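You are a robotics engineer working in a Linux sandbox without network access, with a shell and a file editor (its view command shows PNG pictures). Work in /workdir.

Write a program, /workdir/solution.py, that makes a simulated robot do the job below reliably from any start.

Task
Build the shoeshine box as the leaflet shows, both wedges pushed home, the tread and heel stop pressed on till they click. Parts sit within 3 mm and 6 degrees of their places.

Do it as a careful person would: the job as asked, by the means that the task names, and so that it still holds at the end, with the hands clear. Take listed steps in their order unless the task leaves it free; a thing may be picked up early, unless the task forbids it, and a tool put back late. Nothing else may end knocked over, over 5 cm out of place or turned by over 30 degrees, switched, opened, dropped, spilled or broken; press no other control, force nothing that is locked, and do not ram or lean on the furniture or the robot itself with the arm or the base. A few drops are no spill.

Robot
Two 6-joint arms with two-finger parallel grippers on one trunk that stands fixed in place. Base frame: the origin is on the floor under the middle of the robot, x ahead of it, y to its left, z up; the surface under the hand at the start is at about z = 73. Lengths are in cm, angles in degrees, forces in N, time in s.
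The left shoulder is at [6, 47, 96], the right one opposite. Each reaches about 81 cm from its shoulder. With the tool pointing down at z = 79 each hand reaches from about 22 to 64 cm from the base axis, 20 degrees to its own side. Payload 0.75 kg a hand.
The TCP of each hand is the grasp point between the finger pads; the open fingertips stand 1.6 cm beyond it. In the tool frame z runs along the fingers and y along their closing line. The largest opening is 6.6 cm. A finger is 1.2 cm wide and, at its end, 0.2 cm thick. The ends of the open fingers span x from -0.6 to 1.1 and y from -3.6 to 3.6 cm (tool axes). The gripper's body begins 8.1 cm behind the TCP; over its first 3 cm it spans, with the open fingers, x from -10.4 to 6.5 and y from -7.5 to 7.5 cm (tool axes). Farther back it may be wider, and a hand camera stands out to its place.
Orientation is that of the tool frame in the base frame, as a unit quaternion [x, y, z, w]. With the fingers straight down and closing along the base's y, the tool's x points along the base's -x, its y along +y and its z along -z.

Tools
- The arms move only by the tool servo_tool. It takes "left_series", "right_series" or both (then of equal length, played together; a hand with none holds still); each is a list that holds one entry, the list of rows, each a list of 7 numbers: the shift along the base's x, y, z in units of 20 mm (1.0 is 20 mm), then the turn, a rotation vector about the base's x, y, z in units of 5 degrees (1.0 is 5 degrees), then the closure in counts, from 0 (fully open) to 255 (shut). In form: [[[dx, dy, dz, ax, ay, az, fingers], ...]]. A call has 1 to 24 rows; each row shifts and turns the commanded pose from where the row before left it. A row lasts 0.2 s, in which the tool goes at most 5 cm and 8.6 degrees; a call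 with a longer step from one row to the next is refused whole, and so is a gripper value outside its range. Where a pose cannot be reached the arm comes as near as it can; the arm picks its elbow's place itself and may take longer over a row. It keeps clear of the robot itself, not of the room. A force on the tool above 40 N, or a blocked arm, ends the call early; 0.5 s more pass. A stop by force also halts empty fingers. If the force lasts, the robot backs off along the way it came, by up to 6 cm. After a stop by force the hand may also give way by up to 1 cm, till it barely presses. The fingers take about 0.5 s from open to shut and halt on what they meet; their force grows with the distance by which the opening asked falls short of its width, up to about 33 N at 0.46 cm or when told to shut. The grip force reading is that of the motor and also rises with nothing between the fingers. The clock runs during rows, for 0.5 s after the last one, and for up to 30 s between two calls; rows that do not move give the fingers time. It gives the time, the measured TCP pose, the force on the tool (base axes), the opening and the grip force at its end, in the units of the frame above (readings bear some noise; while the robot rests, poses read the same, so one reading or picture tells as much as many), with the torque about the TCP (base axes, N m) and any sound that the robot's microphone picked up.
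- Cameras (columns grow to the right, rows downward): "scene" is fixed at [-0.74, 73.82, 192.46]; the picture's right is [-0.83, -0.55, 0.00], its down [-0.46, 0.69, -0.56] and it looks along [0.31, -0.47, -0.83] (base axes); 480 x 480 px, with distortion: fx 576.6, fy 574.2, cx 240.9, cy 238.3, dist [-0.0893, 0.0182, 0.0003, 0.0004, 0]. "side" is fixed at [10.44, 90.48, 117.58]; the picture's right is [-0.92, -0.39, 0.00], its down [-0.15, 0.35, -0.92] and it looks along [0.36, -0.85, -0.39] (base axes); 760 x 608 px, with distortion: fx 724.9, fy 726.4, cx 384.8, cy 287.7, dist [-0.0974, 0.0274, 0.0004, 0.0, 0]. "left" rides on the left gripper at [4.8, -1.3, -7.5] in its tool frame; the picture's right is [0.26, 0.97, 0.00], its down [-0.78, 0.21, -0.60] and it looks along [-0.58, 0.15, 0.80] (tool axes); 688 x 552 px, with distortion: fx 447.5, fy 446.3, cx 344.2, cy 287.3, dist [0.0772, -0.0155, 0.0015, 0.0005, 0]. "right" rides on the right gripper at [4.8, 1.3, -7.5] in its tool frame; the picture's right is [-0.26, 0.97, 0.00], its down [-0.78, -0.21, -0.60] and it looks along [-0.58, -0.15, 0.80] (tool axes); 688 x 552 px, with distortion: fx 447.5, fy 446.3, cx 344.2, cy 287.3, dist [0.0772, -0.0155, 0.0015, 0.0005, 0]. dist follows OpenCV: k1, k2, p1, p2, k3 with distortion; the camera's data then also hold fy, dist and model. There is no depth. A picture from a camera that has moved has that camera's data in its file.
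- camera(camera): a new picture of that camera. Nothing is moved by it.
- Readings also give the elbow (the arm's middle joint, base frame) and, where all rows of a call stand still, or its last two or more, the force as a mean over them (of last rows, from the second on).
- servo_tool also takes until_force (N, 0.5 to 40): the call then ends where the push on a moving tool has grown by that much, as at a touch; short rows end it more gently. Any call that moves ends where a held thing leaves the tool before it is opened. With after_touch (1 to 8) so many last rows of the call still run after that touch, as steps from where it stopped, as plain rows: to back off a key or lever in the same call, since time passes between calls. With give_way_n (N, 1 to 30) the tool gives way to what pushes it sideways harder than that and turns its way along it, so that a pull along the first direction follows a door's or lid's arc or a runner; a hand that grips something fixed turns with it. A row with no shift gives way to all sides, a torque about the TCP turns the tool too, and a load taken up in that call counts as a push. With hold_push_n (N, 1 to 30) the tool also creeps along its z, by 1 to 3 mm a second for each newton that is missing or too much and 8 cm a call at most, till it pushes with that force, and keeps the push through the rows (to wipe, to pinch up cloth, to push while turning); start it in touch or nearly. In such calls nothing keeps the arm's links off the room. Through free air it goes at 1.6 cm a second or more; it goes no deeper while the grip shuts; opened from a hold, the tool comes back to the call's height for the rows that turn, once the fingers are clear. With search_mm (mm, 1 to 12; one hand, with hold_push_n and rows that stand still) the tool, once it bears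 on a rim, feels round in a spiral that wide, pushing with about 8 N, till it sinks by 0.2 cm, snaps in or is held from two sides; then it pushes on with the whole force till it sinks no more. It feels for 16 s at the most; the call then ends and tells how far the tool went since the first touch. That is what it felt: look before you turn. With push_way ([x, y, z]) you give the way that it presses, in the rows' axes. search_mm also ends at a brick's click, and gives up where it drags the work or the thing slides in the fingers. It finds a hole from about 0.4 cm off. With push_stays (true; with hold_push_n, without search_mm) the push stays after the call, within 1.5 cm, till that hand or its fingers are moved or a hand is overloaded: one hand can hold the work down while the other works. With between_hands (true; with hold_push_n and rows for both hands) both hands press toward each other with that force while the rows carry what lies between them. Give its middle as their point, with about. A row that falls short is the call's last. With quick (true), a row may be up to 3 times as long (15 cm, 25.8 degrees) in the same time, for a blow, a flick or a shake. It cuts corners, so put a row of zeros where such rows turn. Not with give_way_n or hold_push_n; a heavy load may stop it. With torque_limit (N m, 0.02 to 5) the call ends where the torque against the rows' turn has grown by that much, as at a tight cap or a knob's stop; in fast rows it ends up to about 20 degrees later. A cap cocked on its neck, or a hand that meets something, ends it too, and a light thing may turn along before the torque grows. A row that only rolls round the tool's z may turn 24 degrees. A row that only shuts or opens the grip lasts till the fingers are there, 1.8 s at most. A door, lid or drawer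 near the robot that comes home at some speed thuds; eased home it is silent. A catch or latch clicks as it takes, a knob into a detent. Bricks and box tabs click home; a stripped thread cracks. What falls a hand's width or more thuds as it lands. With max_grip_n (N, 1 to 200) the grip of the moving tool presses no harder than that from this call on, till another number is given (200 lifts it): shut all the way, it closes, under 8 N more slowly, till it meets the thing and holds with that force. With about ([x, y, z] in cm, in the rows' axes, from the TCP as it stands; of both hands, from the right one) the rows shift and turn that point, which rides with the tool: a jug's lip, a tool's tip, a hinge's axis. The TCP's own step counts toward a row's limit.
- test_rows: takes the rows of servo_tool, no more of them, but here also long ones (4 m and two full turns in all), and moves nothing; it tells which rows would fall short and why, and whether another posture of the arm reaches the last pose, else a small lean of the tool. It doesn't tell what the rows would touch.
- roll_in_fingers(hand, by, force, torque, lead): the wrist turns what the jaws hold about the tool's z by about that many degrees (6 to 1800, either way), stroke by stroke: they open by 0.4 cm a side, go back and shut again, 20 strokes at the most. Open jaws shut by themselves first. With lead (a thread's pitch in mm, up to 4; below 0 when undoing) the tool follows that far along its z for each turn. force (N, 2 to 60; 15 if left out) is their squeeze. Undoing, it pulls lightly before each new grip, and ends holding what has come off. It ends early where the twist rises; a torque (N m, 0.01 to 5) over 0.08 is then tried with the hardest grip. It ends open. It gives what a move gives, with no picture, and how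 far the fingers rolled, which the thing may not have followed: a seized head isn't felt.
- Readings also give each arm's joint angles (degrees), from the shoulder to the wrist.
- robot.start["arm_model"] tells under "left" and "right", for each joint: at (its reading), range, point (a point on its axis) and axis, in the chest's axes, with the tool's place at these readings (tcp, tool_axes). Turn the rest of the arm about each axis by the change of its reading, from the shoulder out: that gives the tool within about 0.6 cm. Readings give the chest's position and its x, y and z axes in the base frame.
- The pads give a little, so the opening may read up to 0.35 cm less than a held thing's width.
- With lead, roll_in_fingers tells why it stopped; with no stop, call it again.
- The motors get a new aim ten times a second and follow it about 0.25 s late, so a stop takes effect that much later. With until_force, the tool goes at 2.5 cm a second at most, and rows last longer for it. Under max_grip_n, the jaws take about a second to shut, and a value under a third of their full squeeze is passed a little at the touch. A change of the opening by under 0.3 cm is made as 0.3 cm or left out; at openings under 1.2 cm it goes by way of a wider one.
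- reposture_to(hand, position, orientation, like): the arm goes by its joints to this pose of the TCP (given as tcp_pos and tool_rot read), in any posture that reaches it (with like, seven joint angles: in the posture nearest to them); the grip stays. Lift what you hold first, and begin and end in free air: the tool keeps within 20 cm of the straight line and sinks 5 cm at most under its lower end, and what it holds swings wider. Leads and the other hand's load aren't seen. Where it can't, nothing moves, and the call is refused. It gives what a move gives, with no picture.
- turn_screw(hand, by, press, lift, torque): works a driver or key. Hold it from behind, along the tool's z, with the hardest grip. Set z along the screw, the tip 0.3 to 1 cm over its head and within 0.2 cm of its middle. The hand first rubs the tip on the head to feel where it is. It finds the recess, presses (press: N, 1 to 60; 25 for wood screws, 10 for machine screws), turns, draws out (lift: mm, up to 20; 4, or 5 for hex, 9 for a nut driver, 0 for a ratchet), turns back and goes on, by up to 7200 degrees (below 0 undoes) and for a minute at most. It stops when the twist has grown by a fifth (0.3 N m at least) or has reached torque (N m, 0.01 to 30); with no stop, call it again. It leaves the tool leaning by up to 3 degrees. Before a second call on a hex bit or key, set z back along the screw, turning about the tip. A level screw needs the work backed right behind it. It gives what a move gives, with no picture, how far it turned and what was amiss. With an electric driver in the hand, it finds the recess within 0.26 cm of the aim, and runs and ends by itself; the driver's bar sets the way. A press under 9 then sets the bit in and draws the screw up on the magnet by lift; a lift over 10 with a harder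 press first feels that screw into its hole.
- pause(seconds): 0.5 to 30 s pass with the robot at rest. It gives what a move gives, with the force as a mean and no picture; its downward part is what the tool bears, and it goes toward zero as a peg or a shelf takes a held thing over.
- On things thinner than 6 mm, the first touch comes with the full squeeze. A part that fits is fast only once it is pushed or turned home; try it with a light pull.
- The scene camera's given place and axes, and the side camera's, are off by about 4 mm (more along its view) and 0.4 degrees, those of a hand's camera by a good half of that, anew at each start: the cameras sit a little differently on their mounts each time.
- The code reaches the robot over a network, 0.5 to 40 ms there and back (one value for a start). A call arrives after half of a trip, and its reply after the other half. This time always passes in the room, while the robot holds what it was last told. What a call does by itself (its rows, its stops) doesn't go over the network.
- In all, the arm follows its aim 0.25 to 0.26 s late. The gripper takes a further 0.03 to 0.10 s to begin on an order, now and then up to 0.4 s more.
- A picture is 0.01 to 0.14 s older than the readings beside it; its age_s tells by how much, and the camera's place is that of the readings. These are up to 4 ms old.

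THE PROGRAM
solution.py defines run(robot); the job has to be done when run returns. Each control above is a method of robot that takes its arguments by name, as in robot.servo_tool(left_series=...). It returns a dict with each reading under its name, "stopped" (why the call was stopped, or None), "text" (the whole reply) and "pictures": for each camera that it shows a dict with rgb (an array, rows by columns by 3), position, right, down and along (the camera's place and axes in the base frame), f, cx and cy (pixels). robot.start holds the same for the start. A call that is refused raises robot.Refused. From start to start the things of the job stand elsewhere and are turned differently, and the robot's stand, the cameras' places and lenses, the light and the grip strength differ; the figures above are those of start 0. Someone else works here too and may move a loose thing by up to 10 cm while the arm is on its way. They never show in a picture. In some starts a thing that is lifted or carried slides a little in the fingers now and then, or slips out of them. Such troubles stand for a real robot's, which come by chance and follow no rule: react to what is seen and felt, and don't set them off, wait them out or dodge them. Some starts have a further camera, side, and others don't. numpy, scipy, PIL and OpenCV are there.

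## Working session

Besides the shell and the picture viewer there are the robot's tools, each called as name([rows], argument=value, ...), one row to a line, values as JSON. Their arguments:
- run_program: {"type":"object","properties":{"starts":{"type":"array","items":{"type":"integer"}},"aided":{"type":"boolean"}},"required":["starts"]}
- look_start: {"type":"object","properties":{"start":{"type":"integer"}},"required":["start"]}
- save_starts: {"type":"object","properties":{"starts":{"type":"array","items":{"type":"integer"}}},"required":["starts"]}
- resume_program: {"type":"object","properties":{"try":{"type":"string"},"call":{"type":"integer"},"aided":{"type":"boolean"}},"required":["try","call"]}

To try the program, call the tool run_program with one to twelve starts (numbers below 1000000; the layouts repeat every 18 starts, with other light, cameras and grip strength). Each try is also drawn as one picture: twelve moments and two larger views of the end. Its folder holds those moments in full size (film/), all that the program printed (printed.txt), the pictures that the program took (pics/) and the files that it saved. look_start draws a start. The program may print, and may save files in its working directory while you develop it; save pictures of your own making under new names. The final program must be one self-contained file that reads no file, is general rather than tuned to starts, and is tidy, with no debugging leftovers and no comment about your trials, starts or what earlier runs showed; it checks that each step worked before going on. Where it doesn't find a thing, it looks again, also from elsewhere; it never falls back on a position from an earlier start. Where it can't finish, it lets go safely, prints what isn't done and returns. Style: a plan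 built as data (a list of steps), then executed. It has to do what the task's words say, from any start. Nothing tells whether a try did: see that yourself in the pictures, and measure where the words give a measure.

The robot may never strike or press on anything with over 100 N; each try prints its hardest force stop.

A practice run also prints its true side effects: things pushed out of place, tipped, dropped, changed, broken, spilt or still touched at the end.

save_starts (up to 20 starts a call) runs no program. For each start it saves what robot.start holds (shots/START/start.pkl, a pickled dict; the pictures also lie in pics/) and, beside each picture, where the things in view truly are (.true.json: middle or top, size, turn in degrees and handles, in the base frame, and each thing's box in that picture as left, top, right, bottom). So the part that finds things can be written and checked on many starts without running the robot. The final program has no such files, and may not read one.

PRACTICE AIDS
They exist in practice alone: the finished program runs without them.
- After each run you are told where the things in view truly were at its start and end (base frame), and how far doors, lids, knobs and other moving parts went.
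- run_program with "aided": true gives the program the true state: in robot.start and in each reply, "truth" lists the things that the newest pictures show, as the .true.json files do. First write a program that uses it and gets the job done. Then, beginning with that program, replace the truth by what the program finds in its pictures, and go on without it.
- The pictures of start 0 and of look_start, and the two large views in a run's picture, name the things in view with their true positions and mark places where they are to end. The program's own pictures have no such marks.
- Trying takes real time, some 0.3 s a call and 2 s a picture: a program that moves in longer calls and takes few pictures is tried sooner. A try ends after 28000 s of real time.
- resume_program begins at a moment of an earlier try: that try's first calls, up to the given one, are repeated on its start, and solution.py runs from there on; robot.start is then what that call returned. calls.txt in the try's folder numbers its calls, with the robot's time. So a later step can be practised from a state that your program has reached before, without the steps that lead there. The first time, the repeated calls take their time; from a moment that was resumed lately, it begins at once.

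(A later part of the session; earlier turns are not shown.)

```bash
cd /workdir; cat src/15_body.py src/40_planning.py; sed -n 1,174p src/00_geometry.py | grep -n "def \|^[A-Z]" 
```

```text
# ---------------------------------------------------------------- the robot's own shape

TIP = 1.7
FINGER_LEVELS = np.array([(TIP, -0.35, 0.8, 0.0, 0.2), (-3.9, -2.35, 2.8, 0.5, 2.7),
                          (-4.6, -2.5, 2.95, 0.6, 2.9), (-7.0, -1.7, 2.1, 1.0, 2.9)])


def finger_points(heights, grown=0.0):
    """Points round one finger's cross sections, with y counted outward from its pad, too close for a board between."""
    rows = [[np.interp(-z, -FINGER_LEVELS[:, 0], column) for column in FINGER_LEVELS.T] for z in heights]
    return np.array([(x, y, z + grown) for z, x0, x1, y0, y1 in rows
                     for y, step in ((y0 - grown / 2, 2.5), (y1 + grown, 0.85))
                     for x in np.linspace(x0 - grown, x1 + grown, max(int((x1 - x0) / step) + 2, 3))])


FINGER_SKIN = finger_points([TIP, 1.1, 0.5, -0.2, -1.0, -1.9, -2.9, -3.9, -4.6, -5.8])
FINGER_SHADE = np.unique(ConvexHull(finger_points(FINGER_LEVELS[:, 0], 0.2)).equations.round(4), axis=0)
HAND_BALLS = np.array(
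    [(x, y, -8.65, 1.2) for x in (-2.0, -0.5, 1.0) for y in np.linspace(-6.4, 6.4, 9)]
    + [(3.6, 1.3, -8.5, 1.1), (5.5, 1.3, -8.0, 1.5), (-0.6, 0, -11.6, 3.0), (-0.3, 0, -15.5, 3.4), (0, 0, -20, 3.8),
       (-4.5, 0, -12.2, 2.0), (-7.6, 0, -12.2, 2.9), (-9.6, 0, -11.2, 2.9)])


def hand_balls(side, opening):
    """Balls (x, y, z, radius) in the tool frame that stand for the fingers and the hand."""
    finger = np.c_[FINGER_SKIN, np.zeros(len(FINGER_SKIN))] + np.multiply.outer(opening, [(0, 0.5, 0, 0)])
    hand = np.broadcast_to(HAND_BALLS * (1, SIDES[side], 1, 1) + (0, 0, 0, 0.3), np.shape(opening) + HAND_BALLS.shape)
    return np.concatenate([finger, finger * (1, -1, 1, 1), hand], -2)


def link_balls(linkage, q):
    """Balls (x, y, z, radius) in the base frame that stand for the upper arm and the forearm."""
    pivots = linkage.chain(q)[1]
    steps = np.linspace(0.15, 1, 6)[:, None]
    spans = [pivots[..., k, None, :] * (1 - steps) + pivots[..., k + 1, None, :] * steps for k in (1, 2)]
    centres = np.concatenate(spans, -2)
    return np.concatenate([centres, np.full(centres.shape[:-1] + (1,), 4.0)], -1)


class Posture:
    """An arm as it truly stands."""

    def __init__(self, linkage, q, opening):
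        self.linkage, self.q, self.opening, self.tool = linkage, q, opening, linkage.forward(q)

    def balls(self):
        hand = HAND_BALLS * (1, self.linkage.sign, 1, 1)
        return np.vstack([np.c_[carry(self.tool, hand[:, :3]), hand[:, 3]], link_balls(self.linkage, self.q)])

    def hides(self, eye, points, own):
        hidden = np.zeros(len(points), bool)
        back = inverse(self.tool)
        for s in (1, -1):
            start, ends = (carry(back, p) * (1, s, 1) - Y * self.opening / 2 for p in (eye, points))
            here, there = (p @ FINGER_SHADE[:, :3].T + FINGER_SHADE[:, 3] for p in (start, ends))
            outer = here > 0
            with np.errstate(divide="ignore", invalid="ignore"):
                enter = np.where(there[:, outer] < 0, here[outer] / (here - there)[:, outer], 2).max(1)
                leave = np.where(there[:, ~outer] > 0, here[~outer] / (here - there)[:, ~outer], 1).min(1)
            hidden |= enter < leave
        if not own:
            balls, rays = self.balls(), points - eye
            length = np.linalg.norm(rays, axis=1, keepdims=True)
            along = rays / length @ (balls[:, :3] - eye).T
            off = ((balls[:, :3] - eye) ** 2).sum(1) - along ** 2
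            hidden |= ((off < (balls[:, 3] + 0.4) ** 2) & (along > 0) & (along < length)).any(1)
        return hidden


# ---------------------------------------------------------------- ways to hold the parts

PAD = np.array([0.22, 0.0, 0.8])
TIP_CORNERS = np.array([(-0.35, 0, TIP), (0.8, 0, TIP)])
LEANS = np.arange(-60, 61, 7.5)


@dataclass
class Grasp:
    pose: np.ndarray
    width: float
    opening: float
    cost: float
    rise: float = 1.0


def pointing(way, closing, pad, lowest=None):
    """The tool pose with its pads' middle at a point, or raised from there till its fingertips end at a height."""
    way = unit(way - (way @ closing) * closing)
    pose = frame(np.c_[np.cross(closing, way), closing, way], pad)
    pose[:3, 3] -= pose[:3, :3] @ PAD
    if lowest is not None:
        pose[2, 3] += lowest - carry(pose, TIP_CORNERS)[:, 2].min()
    return pose


def grasps(closing, width, pads, lowest=None, leans=LEANS, gap=0.8, cost=0.0):
    """Grasps across one width at each pad point (x, y, z, cost), with every lean and both ways round."""
    return [Grasp(pointing(turn(closing, lean) @ -Z, sign * closing, pad[:3], lowest), width,
                  min(width + 2 * gap, WIDEST), cost + pad[3])
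            for pad in pads for lean in leans for sign in (1, -1)]


def spaced(offsets, height, cost_per_cm):
    return [(x, 0, height, abs(x) * cost_per_cm) for x in offsets]


def nipping(closing, width, middle, depth, cost=0.0):
    """Grasps from all round that end with the fingertips a little beyond a point."""
    choices = grasps(closing, width, [(*middle, 0)], leans=np.arange(-180, 180, 7.5), cost=cost)
    return [Grasp(g.pose @ at(z=PAD[2] - TIP + depth), g.width, g.opening, g.cost) for g in choices]


def laid_over(height, choices, roll=90):
    """Grasps that are given for a part as it lies rolled over, with its origin so high over the table."""
    return [replace(grasp, pose=frame(turn(X, -roll)) @ at(z=-height) @ grasp.pose) for grasp in choices]


def by_strips(width, middle, along, gap):
    """Grasps for a board that lies flat, across the strip between a notch and its end."""
    choices = grasps(X, width, [(x, -along, 0, 0) for x in (-middle, middle)], 0.1, LEANS[1:-1], gap, 6)
    return [replace(grasp, rise=0.0) for grasp in choices]


GRASPS = {
    END: grasps(X, 3.0, [(0, 0, 15.6, 0)], leans=LEANS[1:-1]) + grasps(X, 3.0, [(0, 0, 15.6, 3)], leans=(-60, 60))
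    + grasps(Y, 1.2, [(0, 0, 14.4, 0), (0, 0, 11.5, 0.5)])
    + laid_over(0.6, by_strips(1.3, 7.35, 5.4, 0.2) + grasps(X, 3.0, [(0, -15.2, 0, 0)], 0.1, cost=12)),
    SIDE: grasps(Y, 0.9, spaced((0, -1.5, 1.5, -6.5, 6.5), 5.4, 0.4))
    + grasps(Y, 0.9, spaced((0, -6.5, 6.5), 6.15, 0.4), gap=0.45, cost=2)
    + laid_over(0.45, by_strips(1.84, 13.08, 1.8, 0.35)),
    DIVIDER: grasps(Y, 0.9, spaced((0, -2, 2, -3.5, 3.5), 5.4, 0.3)) + laid_over(0.45, by_strips(1.3, 7.35, 1.8, 0.2)),
    BRIDGE: grasps(Y, 5.5, spaced((0, -1.5, 1.5, -3, 3), 0, 1), lowest=0.2),
    WEDGE: grasps(Y, 1.0, [(-2.3, 0, 0, 0), (-0.8, 0, 0, 0)], lowest=0.2)
    + grasps(X, 5.6, [(0, 0, 0, 0)], lowest=0.15, leans=LEANS[4:-4], cost=4)
    + nipping(X, 5.6, (0, 0, 0.4), 0.1, 8) + nipping(X, 5.6, (0, 0, 0.4), -0.1, 10),
    PILLAR: nipping(Y, 3.0, (0, 0, 2.2), 0.9) + nipping(Y, 3.0, (0, 0, 2.9), 0.7, 1),
    FOOTREST: grasps(Y, 4.0, [(-1.0, 0, 0, 0)], lowest=0.18),
    TREAD: grasps(Y, 4.4, [(0, 0, 0, 0)], lowest=0.1) + grasps(Y, 4.4, [(0, 0, 0, 0)], lowest=0.3, gap=0.4, cost=3)
    + grasps(X, 6.2, [(0, 0, 0, 0)], lowest=0.1, cost=5) + nipping(X, 6.2, (0, 0, 0.35), 0.5, 12)
    + laid_over(0.8, grasps(Y, 4.4, [(0, 0, 0, 0)], 0.1, cost=3), 180),
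    HEEL: nipping(X, 4.0, (0, 0, 0.8), 0.3) + nipping(X, 4.0, (0, 0, 0.85), 0.0, 2)
    + nipping(Y, 1.4, (0, 0, 0.7), 0.45, 1)
    + laid_over(0.7, grasps(Y, 1.4, [(0, -0.7, 0, 0)], 0.3, LEANS[6:-6], cost=5)),
}
STRIP_GRASPS = [grasp for tilt in (0, -12, 12) for grasp in grasps(
    turn(Y, tilt) @ X, 1.84, [(x, y, 0, abs(y) / 4) for x in (-13.08, 13.08) for y in (0, -2, 2)],
    0.55, LEANS[2:-2:2], 0.35, abs(tilt) / 4)]


# ---------------------------------------------------------------- room to move

PARK = np.array([-5, -25, 110, 0, 90, 0.0])
EASY_LOW, EASY_HIGH = np.array([-100, -50, 58, -90, 35, -150]), np.array([100, 45, 130, 90, 105, 150])
HARD_LOW, HARD_HIGH = np.array([-120, -75, 30, -150, 14, -168]), np.array([120, 64, 152, 150, 119, 168])
FAR, SHUNNED = 4.0, 25
LOW_SPOTS = np.array([(-0.35, 0, TIP, 0.04), (0.8, 0, TIP, 0.04), (5.5, 0, -8.0, 1.85), (-9.6, 0, -11.2, 3.25)])
POKES = np.array([turn(Z, a) @ turn(Y, 180 - lean) @ turn(Z, roll) for lean in (0, 15, 30, 45)
                  for a in range(0, 360, 20 if lean else 360) for roll in range(0, 360, 20)])


def strain(q):
    """How near joint angles come to the arm's limits: 0 when easy, endless when beyond them."""
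    over = np.maximum((EASY_LOW - q) / (EASY_LOW - HARD_LOW), (q - EASY_HIGH) / (HARD_HIGH - EASY_HIGH)).clip(0)
    return np.where((over <= 1).all(-1), 4 * (over ** 2).sum(-1), np.inf)


def placed(poses, balls):
    centres = carry(poses, balls[..., :3])
    return np.concatenate([centres, np.broadcast_to(balls[..., 3:], centres.shape[:-1] + (1,))], -1)


def specks(points):
    return np.c_[points, np.zeros(len(points))]


def ball_gap(balls, others):
    gaps = np.linalg.norm(balls[..., None, :3] - others[:, :3], axis=-1) - balls[..., None, 3] - others[:, 3]
    return gaps.min((-1, -2))


def gap_to_base(arm, balls):
    level = np.linalg.norm((balls[..., :3] - arm.linkage.shoulder)[..., :2], axis=-1) - 8.5
    return (np.hypot(level.clip(0), (balls[..., 2] - 97).clip(0)) + level.clip(None, 0) - balls[..., 3]).min(-1)


def crowding(arm, q, opening):
    """How far the hand, where the robot takes it to be, comes into the room that the robot keeps round its body."""
    hand = placed(arm.nominal.forward(q), hand_balls(arm.side, opening))
    fingers = hand[..., :-len(HAND_BALLS), :3]
    slab = STAND.distance(fingers.reshape(-1, 3)).reshape(fingers.shape[:-1]).min(-1)
    return np.maximum(0.9 - slab, (3.5 - gap_to_base(arm, hand)) / 3).clip(0)


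class Scene:
    """The things that have been found, whatever else stands about, and the tool poses that have led to trouble."""

    def __init__(self):
        self.things, self.surroundings, self.shunned = [], None, []

    def of(self, *kinds):
        return [thing for thing in self.things if thing.kind in kinds]

    def but(self, *things):
        return [thing for thing in self.things if thing not in things]

    def gaps(self, balls, things):
        """For each set of balls, the least gap to the things, the surroundings, the robot's stand and the table."""
        centres, radii = balls[..., :3].reshape(-1, 3), balls[..., 3].ravel()
        gap = np.minimum(centres[:, 2] - radii - TABLE, FAR)
        low, high = centres.min(0) - radii.max() - FAR, centres.max(0) + radii.max() + FAR
        for thing in [STAND, *things]:
            if (thing.middle + thing.kind.reach > low).all() and (thing.middle - thing.kind.reach < high).all():
                local = carry(inverse(thing.pose), centres)
                near = (np.abs(local - thing.kind.middle) - thing.kind.half).max(1) - radii < gap
                gap[near] = np.minimum(gap[near], thing.kind.distance(local[near]) - radii[near])
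        if self.surroundings is not None:
            gap = np.minimum(gap, self.surroundings.distance(centres) - radii)
        return gap.reshape(balls.shape[:-1]).min(-1)

    def room(self, arm, path, opening, things, load=None):
        """The gap round an arm, and round a load given as balls in the tool frame, at each of a path's postures."""
        tools = arm.linkage.forward(path)
        hand = placed(tools, hand_balls(arm.side, opening))
        parts = [hand, link_balls(arm.linkage, path)] + ([] if load is None else [placed(tools, load)])
        return np.minimum(self.gaps(np.concatenate(parts, -2), things), gap_to_base(arm, hand))


def bulk(arm, q):
    """Balls that take in a whole arm, with its fingers and what they hold, for keeping the arms apart."""
    extra = [(0, 0, -4.5, 5.5), (0, 0, -0.5, 4)]
    if arm.held:
        skin = carry(arm.grasp, arm.held.kind.skin)
        extra += [(*point, 2) for point in skin[np.unique(np.round(skin / 3), axis=0, return_index=True)[1]]]
    hand = np.vstack([HAND_BALLS * (1, SIDES[arm.side], 1, 1), extra])
    return np.concatenate([placed(arm.linkage.forward(q), hand), link_balls(arm.linkage, q)], -2)


def stepped(arm, stops, pace=1.0):
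    """A path that runs through joint angles in short steps."""
    pieces = []
    for start, end in zip(stops, stops[1:]):
        far = apart(*arm.linkage.forward(np.array([start, end])))[0]
        pieces.append(np.linspace(start, end, int(max(np.abs(end - start).max() / 4.5, far / 2.2) / pace) + 2)[1:])
    return np.vstack(pieces)


def way_out(arm, q, gaps, random):
    """Postures that lead from a cramped one up into the open, each step where there is most room."""
    stops = [q]
    while len(stops) < 16 and gaps(stops[-1][None]).min() < 2.5:
        tool = arm.linkage.forward(stops[-1])
        twists = random.normal((0, 0, 0.6, 0, 0, 0), (0.6, 0.6, 0.4, 1.5, 1.5, 1.5), (40, 6))
        near = arm.solve(motions(twists, tool[:3, 3]) @ tool)
        kept = np.isfinite(strain(near))
        if not kept.any():
            break
        room = -np.log(np.exp(-gaps(near[kept])).sum(1))
        stops.append(near[kept][np.argmax(room + 0.4 * twists[kept, 2] - strain(near[kept]) / 8)])
    return stops


def route(scene, arm, goal, other):
    """A path of joint angles to the goal that keeps clear of all things and of the other arm, or None."""
    things, random = scene.but(arm.held, other.held), np.random.default_rng(0)
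    load = specks(carry(arm.grasp, arm.held.kind.skin)) if arm.held else None
    opening, obstacle = max(arm.opening, WIDEST * (1 - arm.closure / 255)), bulk(other, other.q)

    inland = scene.surroundings.edge + 8 if arm.held else 0

    def gaps(path):
        return np.c_[scene.room(arm, path, opening, things, load), ball_gap(bulk(arm, path), obstacle) - 1.5]

    def risk(path):
        """The length of a path, in which steps count more where a load could fall off the table."""
        return (1 + (inland - arm.linkage.forward(path)[:, 0, 3]).clip(0)).sum()

    def over(ends):
        """The simplest way from one posture to another that gains room on leaving them."""
        tools, end_gaps = arm.linkage.forward(ends), gaps(ends)

        def free(path):
            if not np.isfinite(strain(path[1:-1])).all() and np.isfinite(strain(ends)).all():
                return False
            far = np.linalg.norm(arm.linkage.forward(path)[:, None, :3, 3] - tools[:, :3, 3], axis=-1)
            needed = np.minimum((end_gaps - 0.3 + 0.15 * far[..., None]).min(1), 1.8)
            return all((gaps(path[k::4]) >= needed[k::4]).all() for k in range(min(4, len(path))))

        def raised(k, lift, pull):
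            inward = X if tools[k, 0, 3] < inland else unit((arm.linkage.shoulder - tools[k, :3, 3]) * (1, 1, 0))
            return arm.solve(shifted(tools[k], lift * Z + pull * inward))

        ways = [[]] + [[raised(0, a, a / 3), raised(1, b, b / 3)] for a, b in
                       ((3, 3), (7, 1), (1, 7), (7, 7), (13, 2), (2, 13), (13, 7), (7, 13), (13, 13), (20, 7), (7, 20))]
        for _ in range(80):
            middle = ends.mean(0) + random.normal((0, -14, 0, 0, 0, 0), (14, 12, 14, 12, 12, 12))
            first, last = (raised(k, random.uniform(0, 12), random.uniform(0, 8)) for k in (0, 1))
            ways.append([first, middle, last])
        paths = (stepped(arm, [ends[0], *way, ends[1]]) for way in ways if np.isfinite(way).all())
        return min(itertools.islice(filter(free, paths), 4 if arm.held else 1), key=risk, default=None)

    path = over(np.array([arm.q, goal]))
    if path is not None:
        return path
    first, last = (np.array(way_out(arm, q, gaps, random)) for q in (arm.q, goal))
    if all((gaps(stops) >= np.minimum(gaps(stops[:1]) - 0.05, 0.4)).all() for stops in (first, last)):
        path = over(np.array([first[-1], last[-1]]))
    if path is not None:
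        return np.vstack([stepped(arm, [arm.q, *first], 0.5), path, stepped(arm, [last[-1], *last[::-1]], 0.5)])
    return None


def backed(tool, far=4.5, rise=1.0):
    """Where the tool stands before it takes hold, and after it has let go: back along its axis, and rising."""
    return frame(place=far * unit(rise * Z - tool[..., :3, 2])) @ tool


def tightness(gap, least):
    return np.where(gap > least, 12 * np.maximum(0.35 - gap, 0), np.inf)


def hold_costs(scene, arm, choices, poses, shifts, things=None):
    """The cost of each grasp on a thing at each pose, if the hand must also pass the shifts and back away.

    Without things, only the arm's reach counts.
    """
    tools, rises = poses[:, None] @ np.array([g.pose for g in choices]), np.array([[g.rise] for g in choices])
    stops = np.stack([tools, backed(tools, 2, rises), backed(tools, rise=rises), *(shifted(tools, s) for s in shifts)])
    q = arm.solve(stops)
    lean, roll = np.degrees(np.arccos(np.clip(-tools[..., 2, 2], -1, 1))), np.abs(tools[..., 2, 1])
    cost = strain(q).max(0) + (lean / 40) ** 2 + np.where(roll < 0.65, 6 * roll, np.inf)
    lowest = (tools[..., 2, :3] @ LOW_SPOTS[:, :3].T - LOW_SPOTS[:, 3]).min(-1) + tools[..., 2, 3]
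    cost[(lean > 75) | (lowest < TABLE)] = np.inf
    for tool in scene.shunned:
        alike = np.abs((stops * tool)[..., 1:3].sum(-2)).min(-1) > 0.96
        cost += SHUNNED * (alike & (np.abs(stops - tool)[..., 3].max(-1) < 1.5)).any(0)
    if things is not None and np.isfinite(cost).any():
        open_to = np.broadcast_to([grasp.opening for grasp in choices], cost.shape)
        kept = np.isfinite(cost)
        others = [thing for thing in things if np.abs(carry(poses[0], thing.kind.middle) - thing.middle).max() > 0.01]
        gap = np.min([scene.room(arm, stop[kept], open_to[kept], things if k < 3 else others)
                      for k, stop in enumerate(q)], 0)
        cost[kept] += tightness(gap, 0.04) + 10 * crowding(arm, q[0][kept], open_to[kept])
    return cost


def best_poke(scene, arm, part, point, way, shift, obstacle=None):
    """The cost and the best pose for shut fingertips to come along a way, touch a part at a point and shift it."""
    corners = carry(frame(POKES), [(x, y, 0) for x in (-0.57, 0.57) for y in (-0.2, 0.2)])
    ahead = corners @ way
    share = np.exp((ahead - ahead.max(1, keepdims=True)) / 0.08)
    touch = (corners * share[..., None]).sum(1) / share.sum(1)[:, None] * (1, 1, 0)
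    touch += (ahead.max(1) - touch @ way)[:, None] * way
    poses = frame(POKES, point - POKES @ (PAD[0], 0, TIP) - touch)
    starts, ends = shifted(poses, -1.2 * way), shifted(poses, shift)
    q = arm.solve(np.stack([backed(starts), starts, ends, backed(ends)]))
    costs = (strain(q).max(0) + 6 * (1 - POKES[..., 2] @ unit(0.7 * way - Z)) + np.abs(q[1] - arm.q).max(1) / 150
             + 4 * np.abs(POKES[..., 2, 0] * way[2]))
    order = np.argsort(costs)[:np.isfinite(costs).sum()]
    for some in np.array_split(order, len(order) // 50 + 1) if len(order) else ():
        gap = np.minimum(scene.room(arm, q[:2, some], 0.0, scene.things),
                         scene.room(arm, q[2:, some], 0.0, scene.but(part))).min(0)
        if obstacle is not None:
            gap = np.minimum(gap, ball_gap(bulk(arm, q[:, some]), obstacle).min(0) - 1)
        if gap.max() > 0.15:
            total = costs[some] + tightness(gap, 0.15) + 10 * crowding(arm, q[1, some], 0.0)
            return total.min(), poses[some[total.argmin()]]
    return np.inf, None


def vantages(scene, arm, obstacle, point, distances):
    """Postures, clear of all things, from which the arm's camera sees a point between and beyond its fingers."""
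    bearings, slopes, rolls = range(0, 360, 20), (12, 27, 43, 60, 78), range(0, 360, 30)
    grid = np.array(list(itertools.product(bearings, slopes, distances, rolls)), float)
    sight = turn(Z, grid[:, 0]) @ turn(Y, 90 + grid[:, 1]) @ turn(Z, grid[:, 3])
    eye = frame(sight, point - grid[:, 2:3] * sight[..., 2])
    q = arm.solve(eye @ inverse(frame(turn(Y, -24), (4.8, 1.3 * arm.linkage.sign, -7.5))))
    cost = strain(q) + np.abs(q - arm.q).max(1) / 150
    q, cost = q.reshape(-1, 12, 6), np.nan_to_num(cost, nan=np.inf, posinf=np.inf).reshape(-1, 12)
    order = np.argsort(cost, 1)[:, :2]
    q, cost = np.take_along_axis(q, order[..., None], 1), np.take_along_axis(cost, order, 1)
    kept = cost < 4
    if kept.any():
        kept[kept] = ((scene.room(arm, q[kept], WIDEST, scene.things) > 2) & (crowding(arm, q[kept], WIDEST) == 0)
                      & (ball_gap(bulk(arm, q[kept]), obstacle) > 3.5))
    if kept.any():
        between_fingers = placed(arm.linkage.forward(q[kept]), specks(FINGER_SKIN * (1, 0, 1)))
        kept[kept] = scene.gaps(between_fingers, scene.things) > 1.5
    kept[:, 1] &= ~kept[:, 0]
    return q[kept], cost[kept]


def telling(view, thing, things, pivot):
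    """How much a view tells of a thing's pose about a pivot, as an information matrix."""
    points, ways, weight = outline(view, thing, things, 40)
    sight = points - view.eye
    pull = unit(np.cross(ways, sight)) * view.matrix[0, 0] / np.linalg.norm(sight, axis=1, keepdims=True)
    twists = np.c_[pull, np.cross(points - pivot, pull) / 6]
    weight = weight / (1 + (np.linalg.norm(points - pivot, axis=1) / 8) ** 2)
    return (twists.T * weight) @ twists / 4
3:Lengths are in cm and angles in degrees, poses are 4 x 4 matrices in the base frame.
21:X, Y, Z = np.eye(3)
22:TABLE = 73.0
28:    def __init__(self, text, missing=None):
33:def unit(v):
38:def turn(axis, angle):
45:def spin(vector):
49:def spin_of(rotation):
53:def frame(rotation=np.eye(3), place=(0, 0, 0)):
60:def at(x=0.0, y=0.0, z=0.0, yaw=0.0):
64:def inverse(pose):
69:def carry(pose, points):
74:def shifted(pose, shift):
78:def nudged(pose, twist):
83:def motions(twists, pivot):
89:def twist_to(start, end):
93:def apart(start, end):
98:def between(start, end, step=1.0, angle=3.0):
105:def heading(pose):
109:def wrapped(angle, period=360):
115:SIDES = {"left": -1, "right": 1}
116:UPPER_ARM, FOREARM, HAND, CRANK = 30.585, 30.0, 19.972, 11.228
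117:FLANGE = turn(Y, 90)
118:FAULTS = np.array([1.5, 0.6, 0.6, 3.5, 2.5, 3.5, 0.1, 0.2, 0.15, 0.25, 0.4, 0.15, 0.15, 0.15, 0.2, 0.2, 0.2])
128:    def __init__(self, side, fault=np.zeros(len(FAULTS))):
134:    def chain(self, q):
147:    def forward(self, q):
150:    def solve(self, tool):
165:    def twists(self, q, point):
170:    def levers(self, q, camera):
```

```bash
cd /workdir; cat src/55_making_room.py src/70_plan.py
```

```text
# ---------------------------------------------------------------- moving loose parts about

AWKWARD, EASY_ENOUGH, HARD, HOPELESS, EXTRA_MOVE = 8, 16, 32, 90, 10
PUT_DOWN = {
    END: [(0, 0, 0, 4), (90, 0, 0, 8)], SIDE: [(0, 0, 0, 0), (90, 0, 0, 8)], DIVIDER: [(0, 0, 0, 0), (90, 0, 0, 8)],
    WEDGE: [(0, 0, 0, 0)] * 4 + [(roll, tilt, 0, 3) for roll in (0, 90, -90) for tilt in (-20, 20)],
    PILLAR: [(0, 0, 0, 0), (90, 0, 0, 5)],
    TREAD: [(0, 0, 0, 3)] * 2 + [(0, 0, -72, 6), (0, 0, 72, 6)],
    HEEL: [(90, 0, 0, 0), (90, 22, 0, 2), (180, 0, 0, 0)],
}
cheapness = itemgetter(0)


def transfer_costs(shop, arm, kind, pose, shifts, things, choices=None):
    """For each grasp, the cost of holding a part in a pose, and the twin of that pose in which it is least."""
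    poses = pose @ kind.twins
    costs = hold_costs(shop.scene, arm, choices or GRASPS[kind], poses, shifts, things)
    return costs.min(0), poses[costs.argmin(0)]


@dataclass
class Transfer:
    """A way to move a part: the poses in which the grasp takes it and gives it."""
    cost: float = np.inf
    arm: Arm = None
    grasp: Grasp = None
    start: np.ndarray = None
    end: np.ndarray = None


def best_transfer(shop, part, pose, shifts, around=None):
    """The cheapest way to bring a part to a pose, with these things around."""
    kind, best = part.kind, Transfer()
    around = shop.scene.but(part) if around is None else around
    legs = ((part.pose, [LIFT * Z], around + [part]), (pose, shifts, around + [Thing(kind, pose)]))
    for arm in shop.arms:
        rough = sum(transfer_costs(shop, arm, kind, p, s, None)[0] for p, s, _ in legs) + [g.cost for g in GRASPS[kind]]
        choices = [GRASPS[kind][k] for k in np.argsort(rough)[:2400 // len(kind.twins)] if rough[k] < best.cost]
        if choices:
            (taking, starts), (giving, ends) = (transfer_costs(shop, arm, kind, *leg, choices) for leg in legs)
            costs = taking + giving + [grasp.cost for grasp in choices]
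            g = costs.argmin()
            if costs[g] < best.cost:
                best = Transfer(costs[g], arm, choices[g], starts[g], ends[g])
    return best


def pick_up(shop, part, transfer, pose):
    """Takes a part, and names its pose so that the transfer ends with it in this pose."""
    part.pose = transfer.start
    note(" grasp", transfer.arm.side, part.kind.name, transfer.cost, transfer.grasp.width, (transfer.start @ transfer.grasp.pose)[:3, 2], (transfer.end @ transfer.grasp.pose)[:3, 2], transfer.arm.solve(transfer.end @ transfer.grasp.pose))
    shop.take(transfer.arm, part, transfer.grasp)
    twin = inverse(transfer.end) @ pose
    part.pose, transfer.arm.grasp = part.pose @ twin, transfer.arm.grasp @ twin


def gap_between(things, others):
    skin = np.vstack([thing.skin for thing in things])
    return min((other.distance(skin).min() for other in others), default=np.inf)


def free_places(shop, part):
    """Poses in which a part can be let go safely and out of the way, the poses that it settles into, and costs.

    The table of put-downs gives the roll that it settles into, its tilts from that about x and y, and a cost.
    """
    kind, random, count = part.kind, np.random.default_rng(0), 12000
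    others = shop.scene.but(part) + [ghost for ghost in shop.reserved if ghost.kind is not kind]
    ways = PUT_DOWN.get(kind, [(0, 0, 0, 0)])
    rests = np.array([[kind.resting(turn(Y, y) @ turn(X, roll + x)), kind.resting(turn(X, roll))]
                      for roll, x, y, _ in ways])
    picks, some_yaws = random.integers(len(ways), size=count), 90 * random.integers(0, 4, count)
    spots = at(*random.uniform((23, -50), (62, 45), (count, 2)).T, 0,
               np.where(np.arange(count) % 2, random.uniform(0, 360, count), some_yaws))
    poses, settled, dislike = spots @ rests[picks, 0], spots @ rests[picks, 1], np.array(ways)[picks, 3]
    points = carry(settled, np.vstack([kind.skin[::len(kind.skin) // 20 + 1], kind.hull[::len(kind.hull) // 24 + 1]]))
    plan, surroundings = table_plan(others), shop.scene.surroundings
    gap = plan(points).min(1)
    kept = np.flatnonzero((gap > 1.3) & (table_plan([], surroundings.top)(points).min(1) > 0.3))[:500]
    points = carry(settled[kept], np.vstack([kind.skin, (kind.skin + kind.middle) / 2]))
    gap[kept] = plan(points).min(1)
    kept = kept[(gap[kept] > 1.3) & (surroundings.distance(points).min(1) > 1)]
    stands = [Thing(kind, tray.pose @ at(-4.5, -4, 2.4, yaw)) for tray in shop.scene.of(TRAY) if kind is TREAD
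              for yaw in (0, 20, 70, 90, 110, 160)]
    own = np.reshape([thing.pose for thing in stands + shop.reserved if thing.kind is kind and gap_between(
        [thing], [other for other in others if other.kind is not TRAY]) > 0.7], (-1, 4, 4))
    return (np.vstack([poses[kept], own]), np.vstack([settled[kept], own]),
            np.r_[dislike[kept] + 1.2 * np.maximum(4 - gap[kept], 0), np.zeros(len(own))])


def rough_costs(shop, kind, places, leg):
    """For each place, about what it costs to move a part between there and the pose of a leg."""
    totals = [np.full(len(places), np.inf)]
    for arm in shop.arms:
        costs = transfer_costs(shop, arm, kind, *leg)[0] + [grasp.cost for grasp in GRASPS[kind]]
        kept = [g for g in np.argsort(costs)[:70] if np.isfinite(costs[g])]
        for twin in kind.twins[::len(kind.twins) // 8 + 1] if kept and len(places) else ():
            held = hold_costs(shop.scene, arm, [GRASPS[kind][g] for g in kept], places @ twin, [])
            totals.append((held + costs[kept]).min(1))
    return np.min(totals, 0)


def detour_costs(shop, kind, places, settled, costs, leg):
    """For each place, the cost of bringing a part from there to the pose of a leg, with up to two more stops."""
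    def table(arm, poses):
        return np.array([transfer_costs(shop, arm, kind, pose, [3 * Z], leg[2] + [Thing(kind, pose)])[0]
                         for pose in poses])

    own = np.array([grasp.cost for grasp in GRASPS[kind]])
    taking = np.array([table(arm, settled) + own for arm in shop.arms])
    giving, tilted = taking - own, (places != settled).any((1, 2))
    if tilted.any():
        giving[:, tilted] = [table(arm, places[tilted]) for arm in shop.arms]
    onward = last = np.array([transfer_costs(shop, arm, kind, *leg)[0] for arm in shop.arms])
    for _ in range(2):
        rests = (taking + onward[:, None]).min((0, 2))
        onward = np.minimum(last, (giving + (EXTRA_MOVE + costs + rests)[:, None]).min(1))
    return (taking + onward[:, None]).min((0, 2))


def best_stop(shop, part, pose, shifts, then, waiting):
    """The best place to put a part down, such that it can be brought from there to a pose with things then around.

    It is kept away from the waiting parts. Returns the whole cost, the transfer there, and the poses in which
    the part is let go and settles.
    """
    kind, (places, settled, costs) = part.kind, free_places(shop, part)
    if waiting and len(places):
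        costs = costs + 2 * np.maximum(6 - table_plan(waiting)(carry(settled, kind.hull)).min(1), 0)
    firsts = costs + rough_costs(shop, kind, places, (part.pose, [LIFT * Z], shop.scene.things))

    def search(seconds, exact):
        best, rough = (np.inf, None, None, None), firsts + seconds
        for tries in range(min(len(places), 100)):
            k = rough.argmin()
            if not rough[k] < best[0] - 1 or (tries > 24 and best[1]):
                break
            first = best_transfer(shop, part, places[k], [3 * Z])
            if first.arm:
                whole = costs[k] + first.cost + exact(Thing(kind, settled[k]), seconds[k])
                best = min(best, (whole, first, places[k], settled[k]), key=cheapness)
            unlike = np.abs(places - places[k])[:, :3].max((1, 2))
            rough += 3 * (unlike < 1.2) + (unlike < 5) * (not first.arm)
            rough[k] = np.inf
        return best

    leg = (pose, shifts, then)
    straight = search(rough_costs(shop, kind, settled, leg), lambda there, _: best_transfer(shop, there, *leg).cost)
    if straight[0] < HARD or np.isinf(firsts).all():
        return straight
    rarity = np.unique(places[:, 2, :3].round(2), axis=0, return_inverse=True, return_counts=True)
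    some = np.argsort(np.random.default_rng(0).random(len(places)) * rarity[2][rarity[1].ravel()] * (1 + costs))[:130]
    detours = np.full(len(places), HOPELESS - 30.0)
    detours[some] = np.minimum(detour_costs(shop, kind, places[some], settled[some], costs[some], leg), detours[some])
    roundabout = search(detours, lambda there, cost: cost + min(taking_cost(shop, there, then), 30))
    return min(straight, roundabout, key=cheapness)


def put_away(shop, arm):
    """Sets down what an arm holds, on the best free place that it reaches with the grasp that it has."""
    part, scene = arm.held, shop.scene
    places, _, cramped = free_places(shop, part)
    poses, cramped = (places[:, None] @ part.kind.twins).reshape(-1, 4, 4), np.repeat(cramped, len(part.kind.twins))
    held, far = [arm.hold], np.linalg.norm(poses[:, :3, 3] - part.middle, axis=1)
    costs = hold_costs(scene, arm, held, poses, [])[:, 0] + cramped + far / 10
    some = np.argsort(costs)[:100]
    costs = costs[some] + hold_costs(scene, arm, held, poses[some], [], scene.but(part))[:, 0]
    if np.isinf(costs.min(initial=np.inf)):
        raise Trouble(f"there is no place to put the {part.kind.name} down")
    shop.set_down(arm, poses[some[costs.argmin()]])


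def empty_hands(shop, but=None):
    for arm in shop.arms:
        if arm.held and arm is not but:
            put_away(shop, arm)


def first_touch(part, point, way):
    line = point - np.arange(part.kind.reach, 0, -0.05)[:, None] * way
    return line[np.argmax(part.distance(line) < 0.05)]


def best_rake(shop, part):
    """The best way to slide a part into the open, by a push from behind or with the fingertips on top of it.

    Returns the arm, its pose at the touch, the way it comes, the shift, and the small parts that are in the way.
    """
    small = [other for other in shop.loose(*SMALL_KINDS) if other is not part and other not in lying_on(shop, part)]
    solid, firm = shop.scene.but(part, *small, *lying_on(shop, part)), table_plan([], shop.scene.surroundings.top)
    across = part.pose[:3, 1] if abs(part.pose[2, 1]) < 0.7 else part.pose[:3, 2]
    ways = [unit(across * (s, s, 0)) for s in (1, -1)] if part.kind.reach > 5 else turn(Z, np.arange(0, 360, 30)) @ X
    options, best = [], (np.inf,)

    def meets(moved, others):
        return gap_between(moved, others) < min(0.5, gap_between([part], others) - 0.1)

    for way, far in itertools.product(ways, (1.5, 2.2, 3, 4.5, 6, 9, 13)):
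        moved = [Thing(part.kind, shifted(part.pose, way * far * k / 3)) for k in (1, 2, 3)]
        if not meets(moved, solid) and firm(moved[-1].middle) > min(2, firm(part.middle) - 0.4):
            hit = [other for other in small if meets(moved, [other])]
            around = solid + [other for other in small if other not in hit]
            short = Thing(part.kind, shifted(part.pose, way * (far - 0.6)))
            after = max(taking_cost(shop, there, around) for there in (short, moved[-1]))
            options.append((after + far / 3 + 4 * len(hit), way, far, hit))
    for cost, way, far, hit in sorted(options, key=cheapness):
        touches = [(first_touch(part, np.r_[part.middle[:2], part.skin[:, 2].min() + 0.6], way), way, 0)]
        if part.kind.reach > 5 and np.ptp(part.skin[:, 2]) < 2:
            touches.append((first_touch(part, part.middle, -Z), -Z, 5))
        for arm, (point, coming, dislike) in itertools.product(shop.arms, touches):
            if cost + dislike < best[0]:
                poke, pose = best_poke(shop.scene, arm, part, point, coming, way * far)
                best = min(best, (cost + dislike + poke, arm, pose, coming, way * far, hit), key=cheapness)
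    return best[1:]


def rake(shop, part, arm, pose, coming, shift):
    note(" rake", part.kind.name, arm.side, coming, shift)
    rig, start, riders = shop.rig, shifted(pose, -1.2 * coming), lying_on(shop, part)
    pressed, stroke = shifted(pose, 0.3 * coming * Z), shift - 0.8 * coming[2] * unit(shift)
    rig.grip(arm, 0)
    shop.travel(arm, backed(start))
    rig.settle(arm, backed(start, 1.8), within=(0.15, 0.15, 0.3), tries=3)
    rig.settle(arm, start, within=(0.2, 0.2, 0.12), step=0.5, tries=3)
    path = [rig.line(arm, pressed, 0.3), rig.line(arm, shifted(pressed, stroke), 0.3, pressed)]
    rig.follow(arm, np.vstack(path), dwell=2)
    note("  raked", twist_to(shifted(pressed, shift), arm.tool), rig.reply[arm.side + "_wrist_force"])
    rig.slide(arm, shifted(arm.tool, -0.9 * coming), 0.4)
    rig.slide(arm, backed(arm.tool), 0.8)
    for thing in [part, *riders]:
        thing.pose = shifted(thing.pose, shift)


def lying_on(shop, thing):
    return [other for other in shop.loose() if other is not thing and other.middle[2] > thing.middle[2] + 0.2
            and gap_between([other], [thing]) < 0.3]


def taking_cost(shop, part, around):
    return min(transfer_costs(shop, arm, part.kind, part.pose, [LIFT * Z], around + [part])[0].min()
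               for arm in shop.arms)


def hindrance(shop, part, waiting):
    """A loose neighbour that keeps the hands from a part, if there is one."""
    near = [other for other in shop.loose(*SMALL_KINDS, FOOTREST, BRIDGE)
            if other not in (part, *waiting) and gap_between([other], [part]) < 8]
    near.sort(key=lambda other: gap_between([other], [part]) + other.kind.reach / 5)
    now, alone = (min(taking_cost(shop, part, shop.scene.but(part, *gone)), 30) for gone in ([], near))
    if alone > now - 1:
        return None
    without = [taking_cost(shop, part, shop.scene.but(part, other)) for other in near]
    return near[np.argmin(without)] if min(without) < now - 1 else max(
        near, key=lambda other: taking_cost(shop, part, shop.scene.but(part, *near) + [other]))


def loosen(shop, part, waiting=()):
    """Makes one move that helps the hands to get at a part: takes a neighbour away, or rakes the part out."""
    neighbour = hindrance(shop, part, waiting)
    suffices = neighbour and neighbour.kind.reach <= part.kind.reach and taking_cost(shop, part, []) < AWKWARD
    push = None if suffices else best_rake(shop, part)
    if push and not push[-1]:
        rake(shop, part, *push[:-1])
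        shop.inspect(part, 5)
    elif push or neighbour:
        move_aside(shop, push[-1][0] if push else neighbour, (*waiting, part))
    else:
        raise Trouble(f"no hand gets at the {part.kind.name}")


def draw_rack_out(shop, part):
    """Slides the rack a little, once at most, if a board in it stands too near the robot to be taken well."""
    rack = shop.scene.of(RACK)[0]
    way, riders = rack.pose[:3, 1], lying_on(shop, rack)
    shift = 2.5 * way
    if shop.rack_drawn or part not in riders:
        return
    if taking_cost(shop, part, []) < taking_cost(shop, Thing(part.kind, shifted(part.pose, shift)), []) + 5:
        return
    moved, others = Thing(RACK, shifted(rack.pose, shift)), shop.scene.but(rack, *riders)
    cheek = carry(rack.pose, np.array([0, CHEEKS[-8][0], 2.2]))
    pokes = [(*best_poke(shop.scene, arm, rack, cheek, way, shift), arm) for arm in shop.arms]
    cost, pose, arm = min(pokes, key=cheapness)
    note(" rack", cost, gap_between([moved], others))
    if np.isfinite(cost) and gap_between([moved], others) > 0.2:
        shop.rack_drawn = True
        rake(shop, rack, arm, pose, way, shift)
        shop.inspect(part, 3)


def bring_within_reach(shop, part, pose, shifts, then=None, waiting=()):
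    """Uncovers a part and moves it about till one grasp can bring it to a pose. Returns that transfer.

    Given the things that will stand around then, the part is only put in a good place for that.
    """
    if part in waiting:
        raise Trouble(f"the {part.kind.name} is hemmed in")
    for other in lying_on(shop, part):
        move_aside(shop, other, (*waiting, part))
    shop.inspect(part)
    draw_rack_out(shop, part)
    for moves in range(7):
        direct = Transfer() if then else best_transfer(shop, part, pose, shifts)
        if direct.cost < EASY_ENOUGH:
            return direct
        cost, transfer, place, settled = best_stop(shop, part, pose, shifts, then or shop.scene.but(part), waiting)
        note(" direct", direct.cost, "stop", cost, place is not None and place[:3, 3])
        if direct.cost < cost + 4:
            return direct
        if not transfer:
            loosen(shop, part, waiting)
            continue
        pick_up(shop, part, transfer, place)
        shop.set_down(transfer.arm, place)
        part.pose = settled
        shop.inspect(part, 3)
        if then and (cost < HOPELESS or moves > 1):
            return None
    raise Trouble(f"no grasp takes the {part.kind.name} where it has to go")


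# ---------------------------------------------------------------- the plan

@dataclass
class Step:
    name: str
    do: callable
    done: callable


def mounting(kind):
    return [Step(f"put in the {kind.name}" + f" no. {k + 1}" * (kind.count > 1),
                 lambda shop, seat=seat: mount(shop, kind, seat),
                 lambda shop, seat=seat: seated(shop, seat)) for k, seat in enumerate(SEATS[kind])]


def pressing(name, do, *kinds):
    count = sum(kind.count for kind in kinds)
    return Step(name, do, lambda shop: sum(part.home for part in shop.built(*kinds)) == count)


PLAN = [
    Step("find the kit", Workshop.first_survey, lambda shop: shop.scene.surroundings),
    Step("lay the floor ready", lay_floor, lambda shop: shop.box),
    *mounting(END),
    *mounting(SIDE),
    *mounting(DIVIDER),
    *mounting(BRIDGE),
    *mounting(WEDGE),
    pressing("push the wedges home", drive_wedges, WEDGE),
    *mounting(PILLAR),
    *mounting(FOOTREST),
    *mounting(TREAD),
    *mounting(HEEL),
    pressing("press on the tread and the heel stop", click_on, TREAD, HEEL),
]
PATIENCE = 5


def execute(shop):
    """Does the first step that is not done, again and again. After trouble it takes stock and tries anew."""
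    failures, last = dict.fromkeys([step.name for step in PLAN], 0), None
    while step := next((step for step in PLAN if not step.done(shop)), None):
        checkpoint(shop, step.name)
        try:
            if last and shop.scene.surroundings:
                shop.take_stock(getattr(last, "missing", None))
                adopt(shop)
            else:
                step.do(shop)
            last = None
        except (Trouble, ValueError, IndexError, cv2.error) as trouble:
            print(f"{step.name}: {trouble}")
            note(traceback.format_exc(-4))
            failures[step.name], last = failures[step.name] + 1, trouble
            if failures[step.name] > PATIENCE:
                return


def withdraw(shop):
    """Puts down whatever is still held, and takes the hands away."""
    for arm in shop.arms * 2:
        with suppress(Trouble):
            if arm.held and not arm.slipped:
                put_away(shop, arm)
        with suppress(Trouble):
            shop.park(arm)


def run(robot):
    shop = Workshop(robot)
    try:
        execute(shop)
    finally:
        withdraw(shop)
    for step in PLAN:
        if not step.done(shop):
            print("not done:", step.name)
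```

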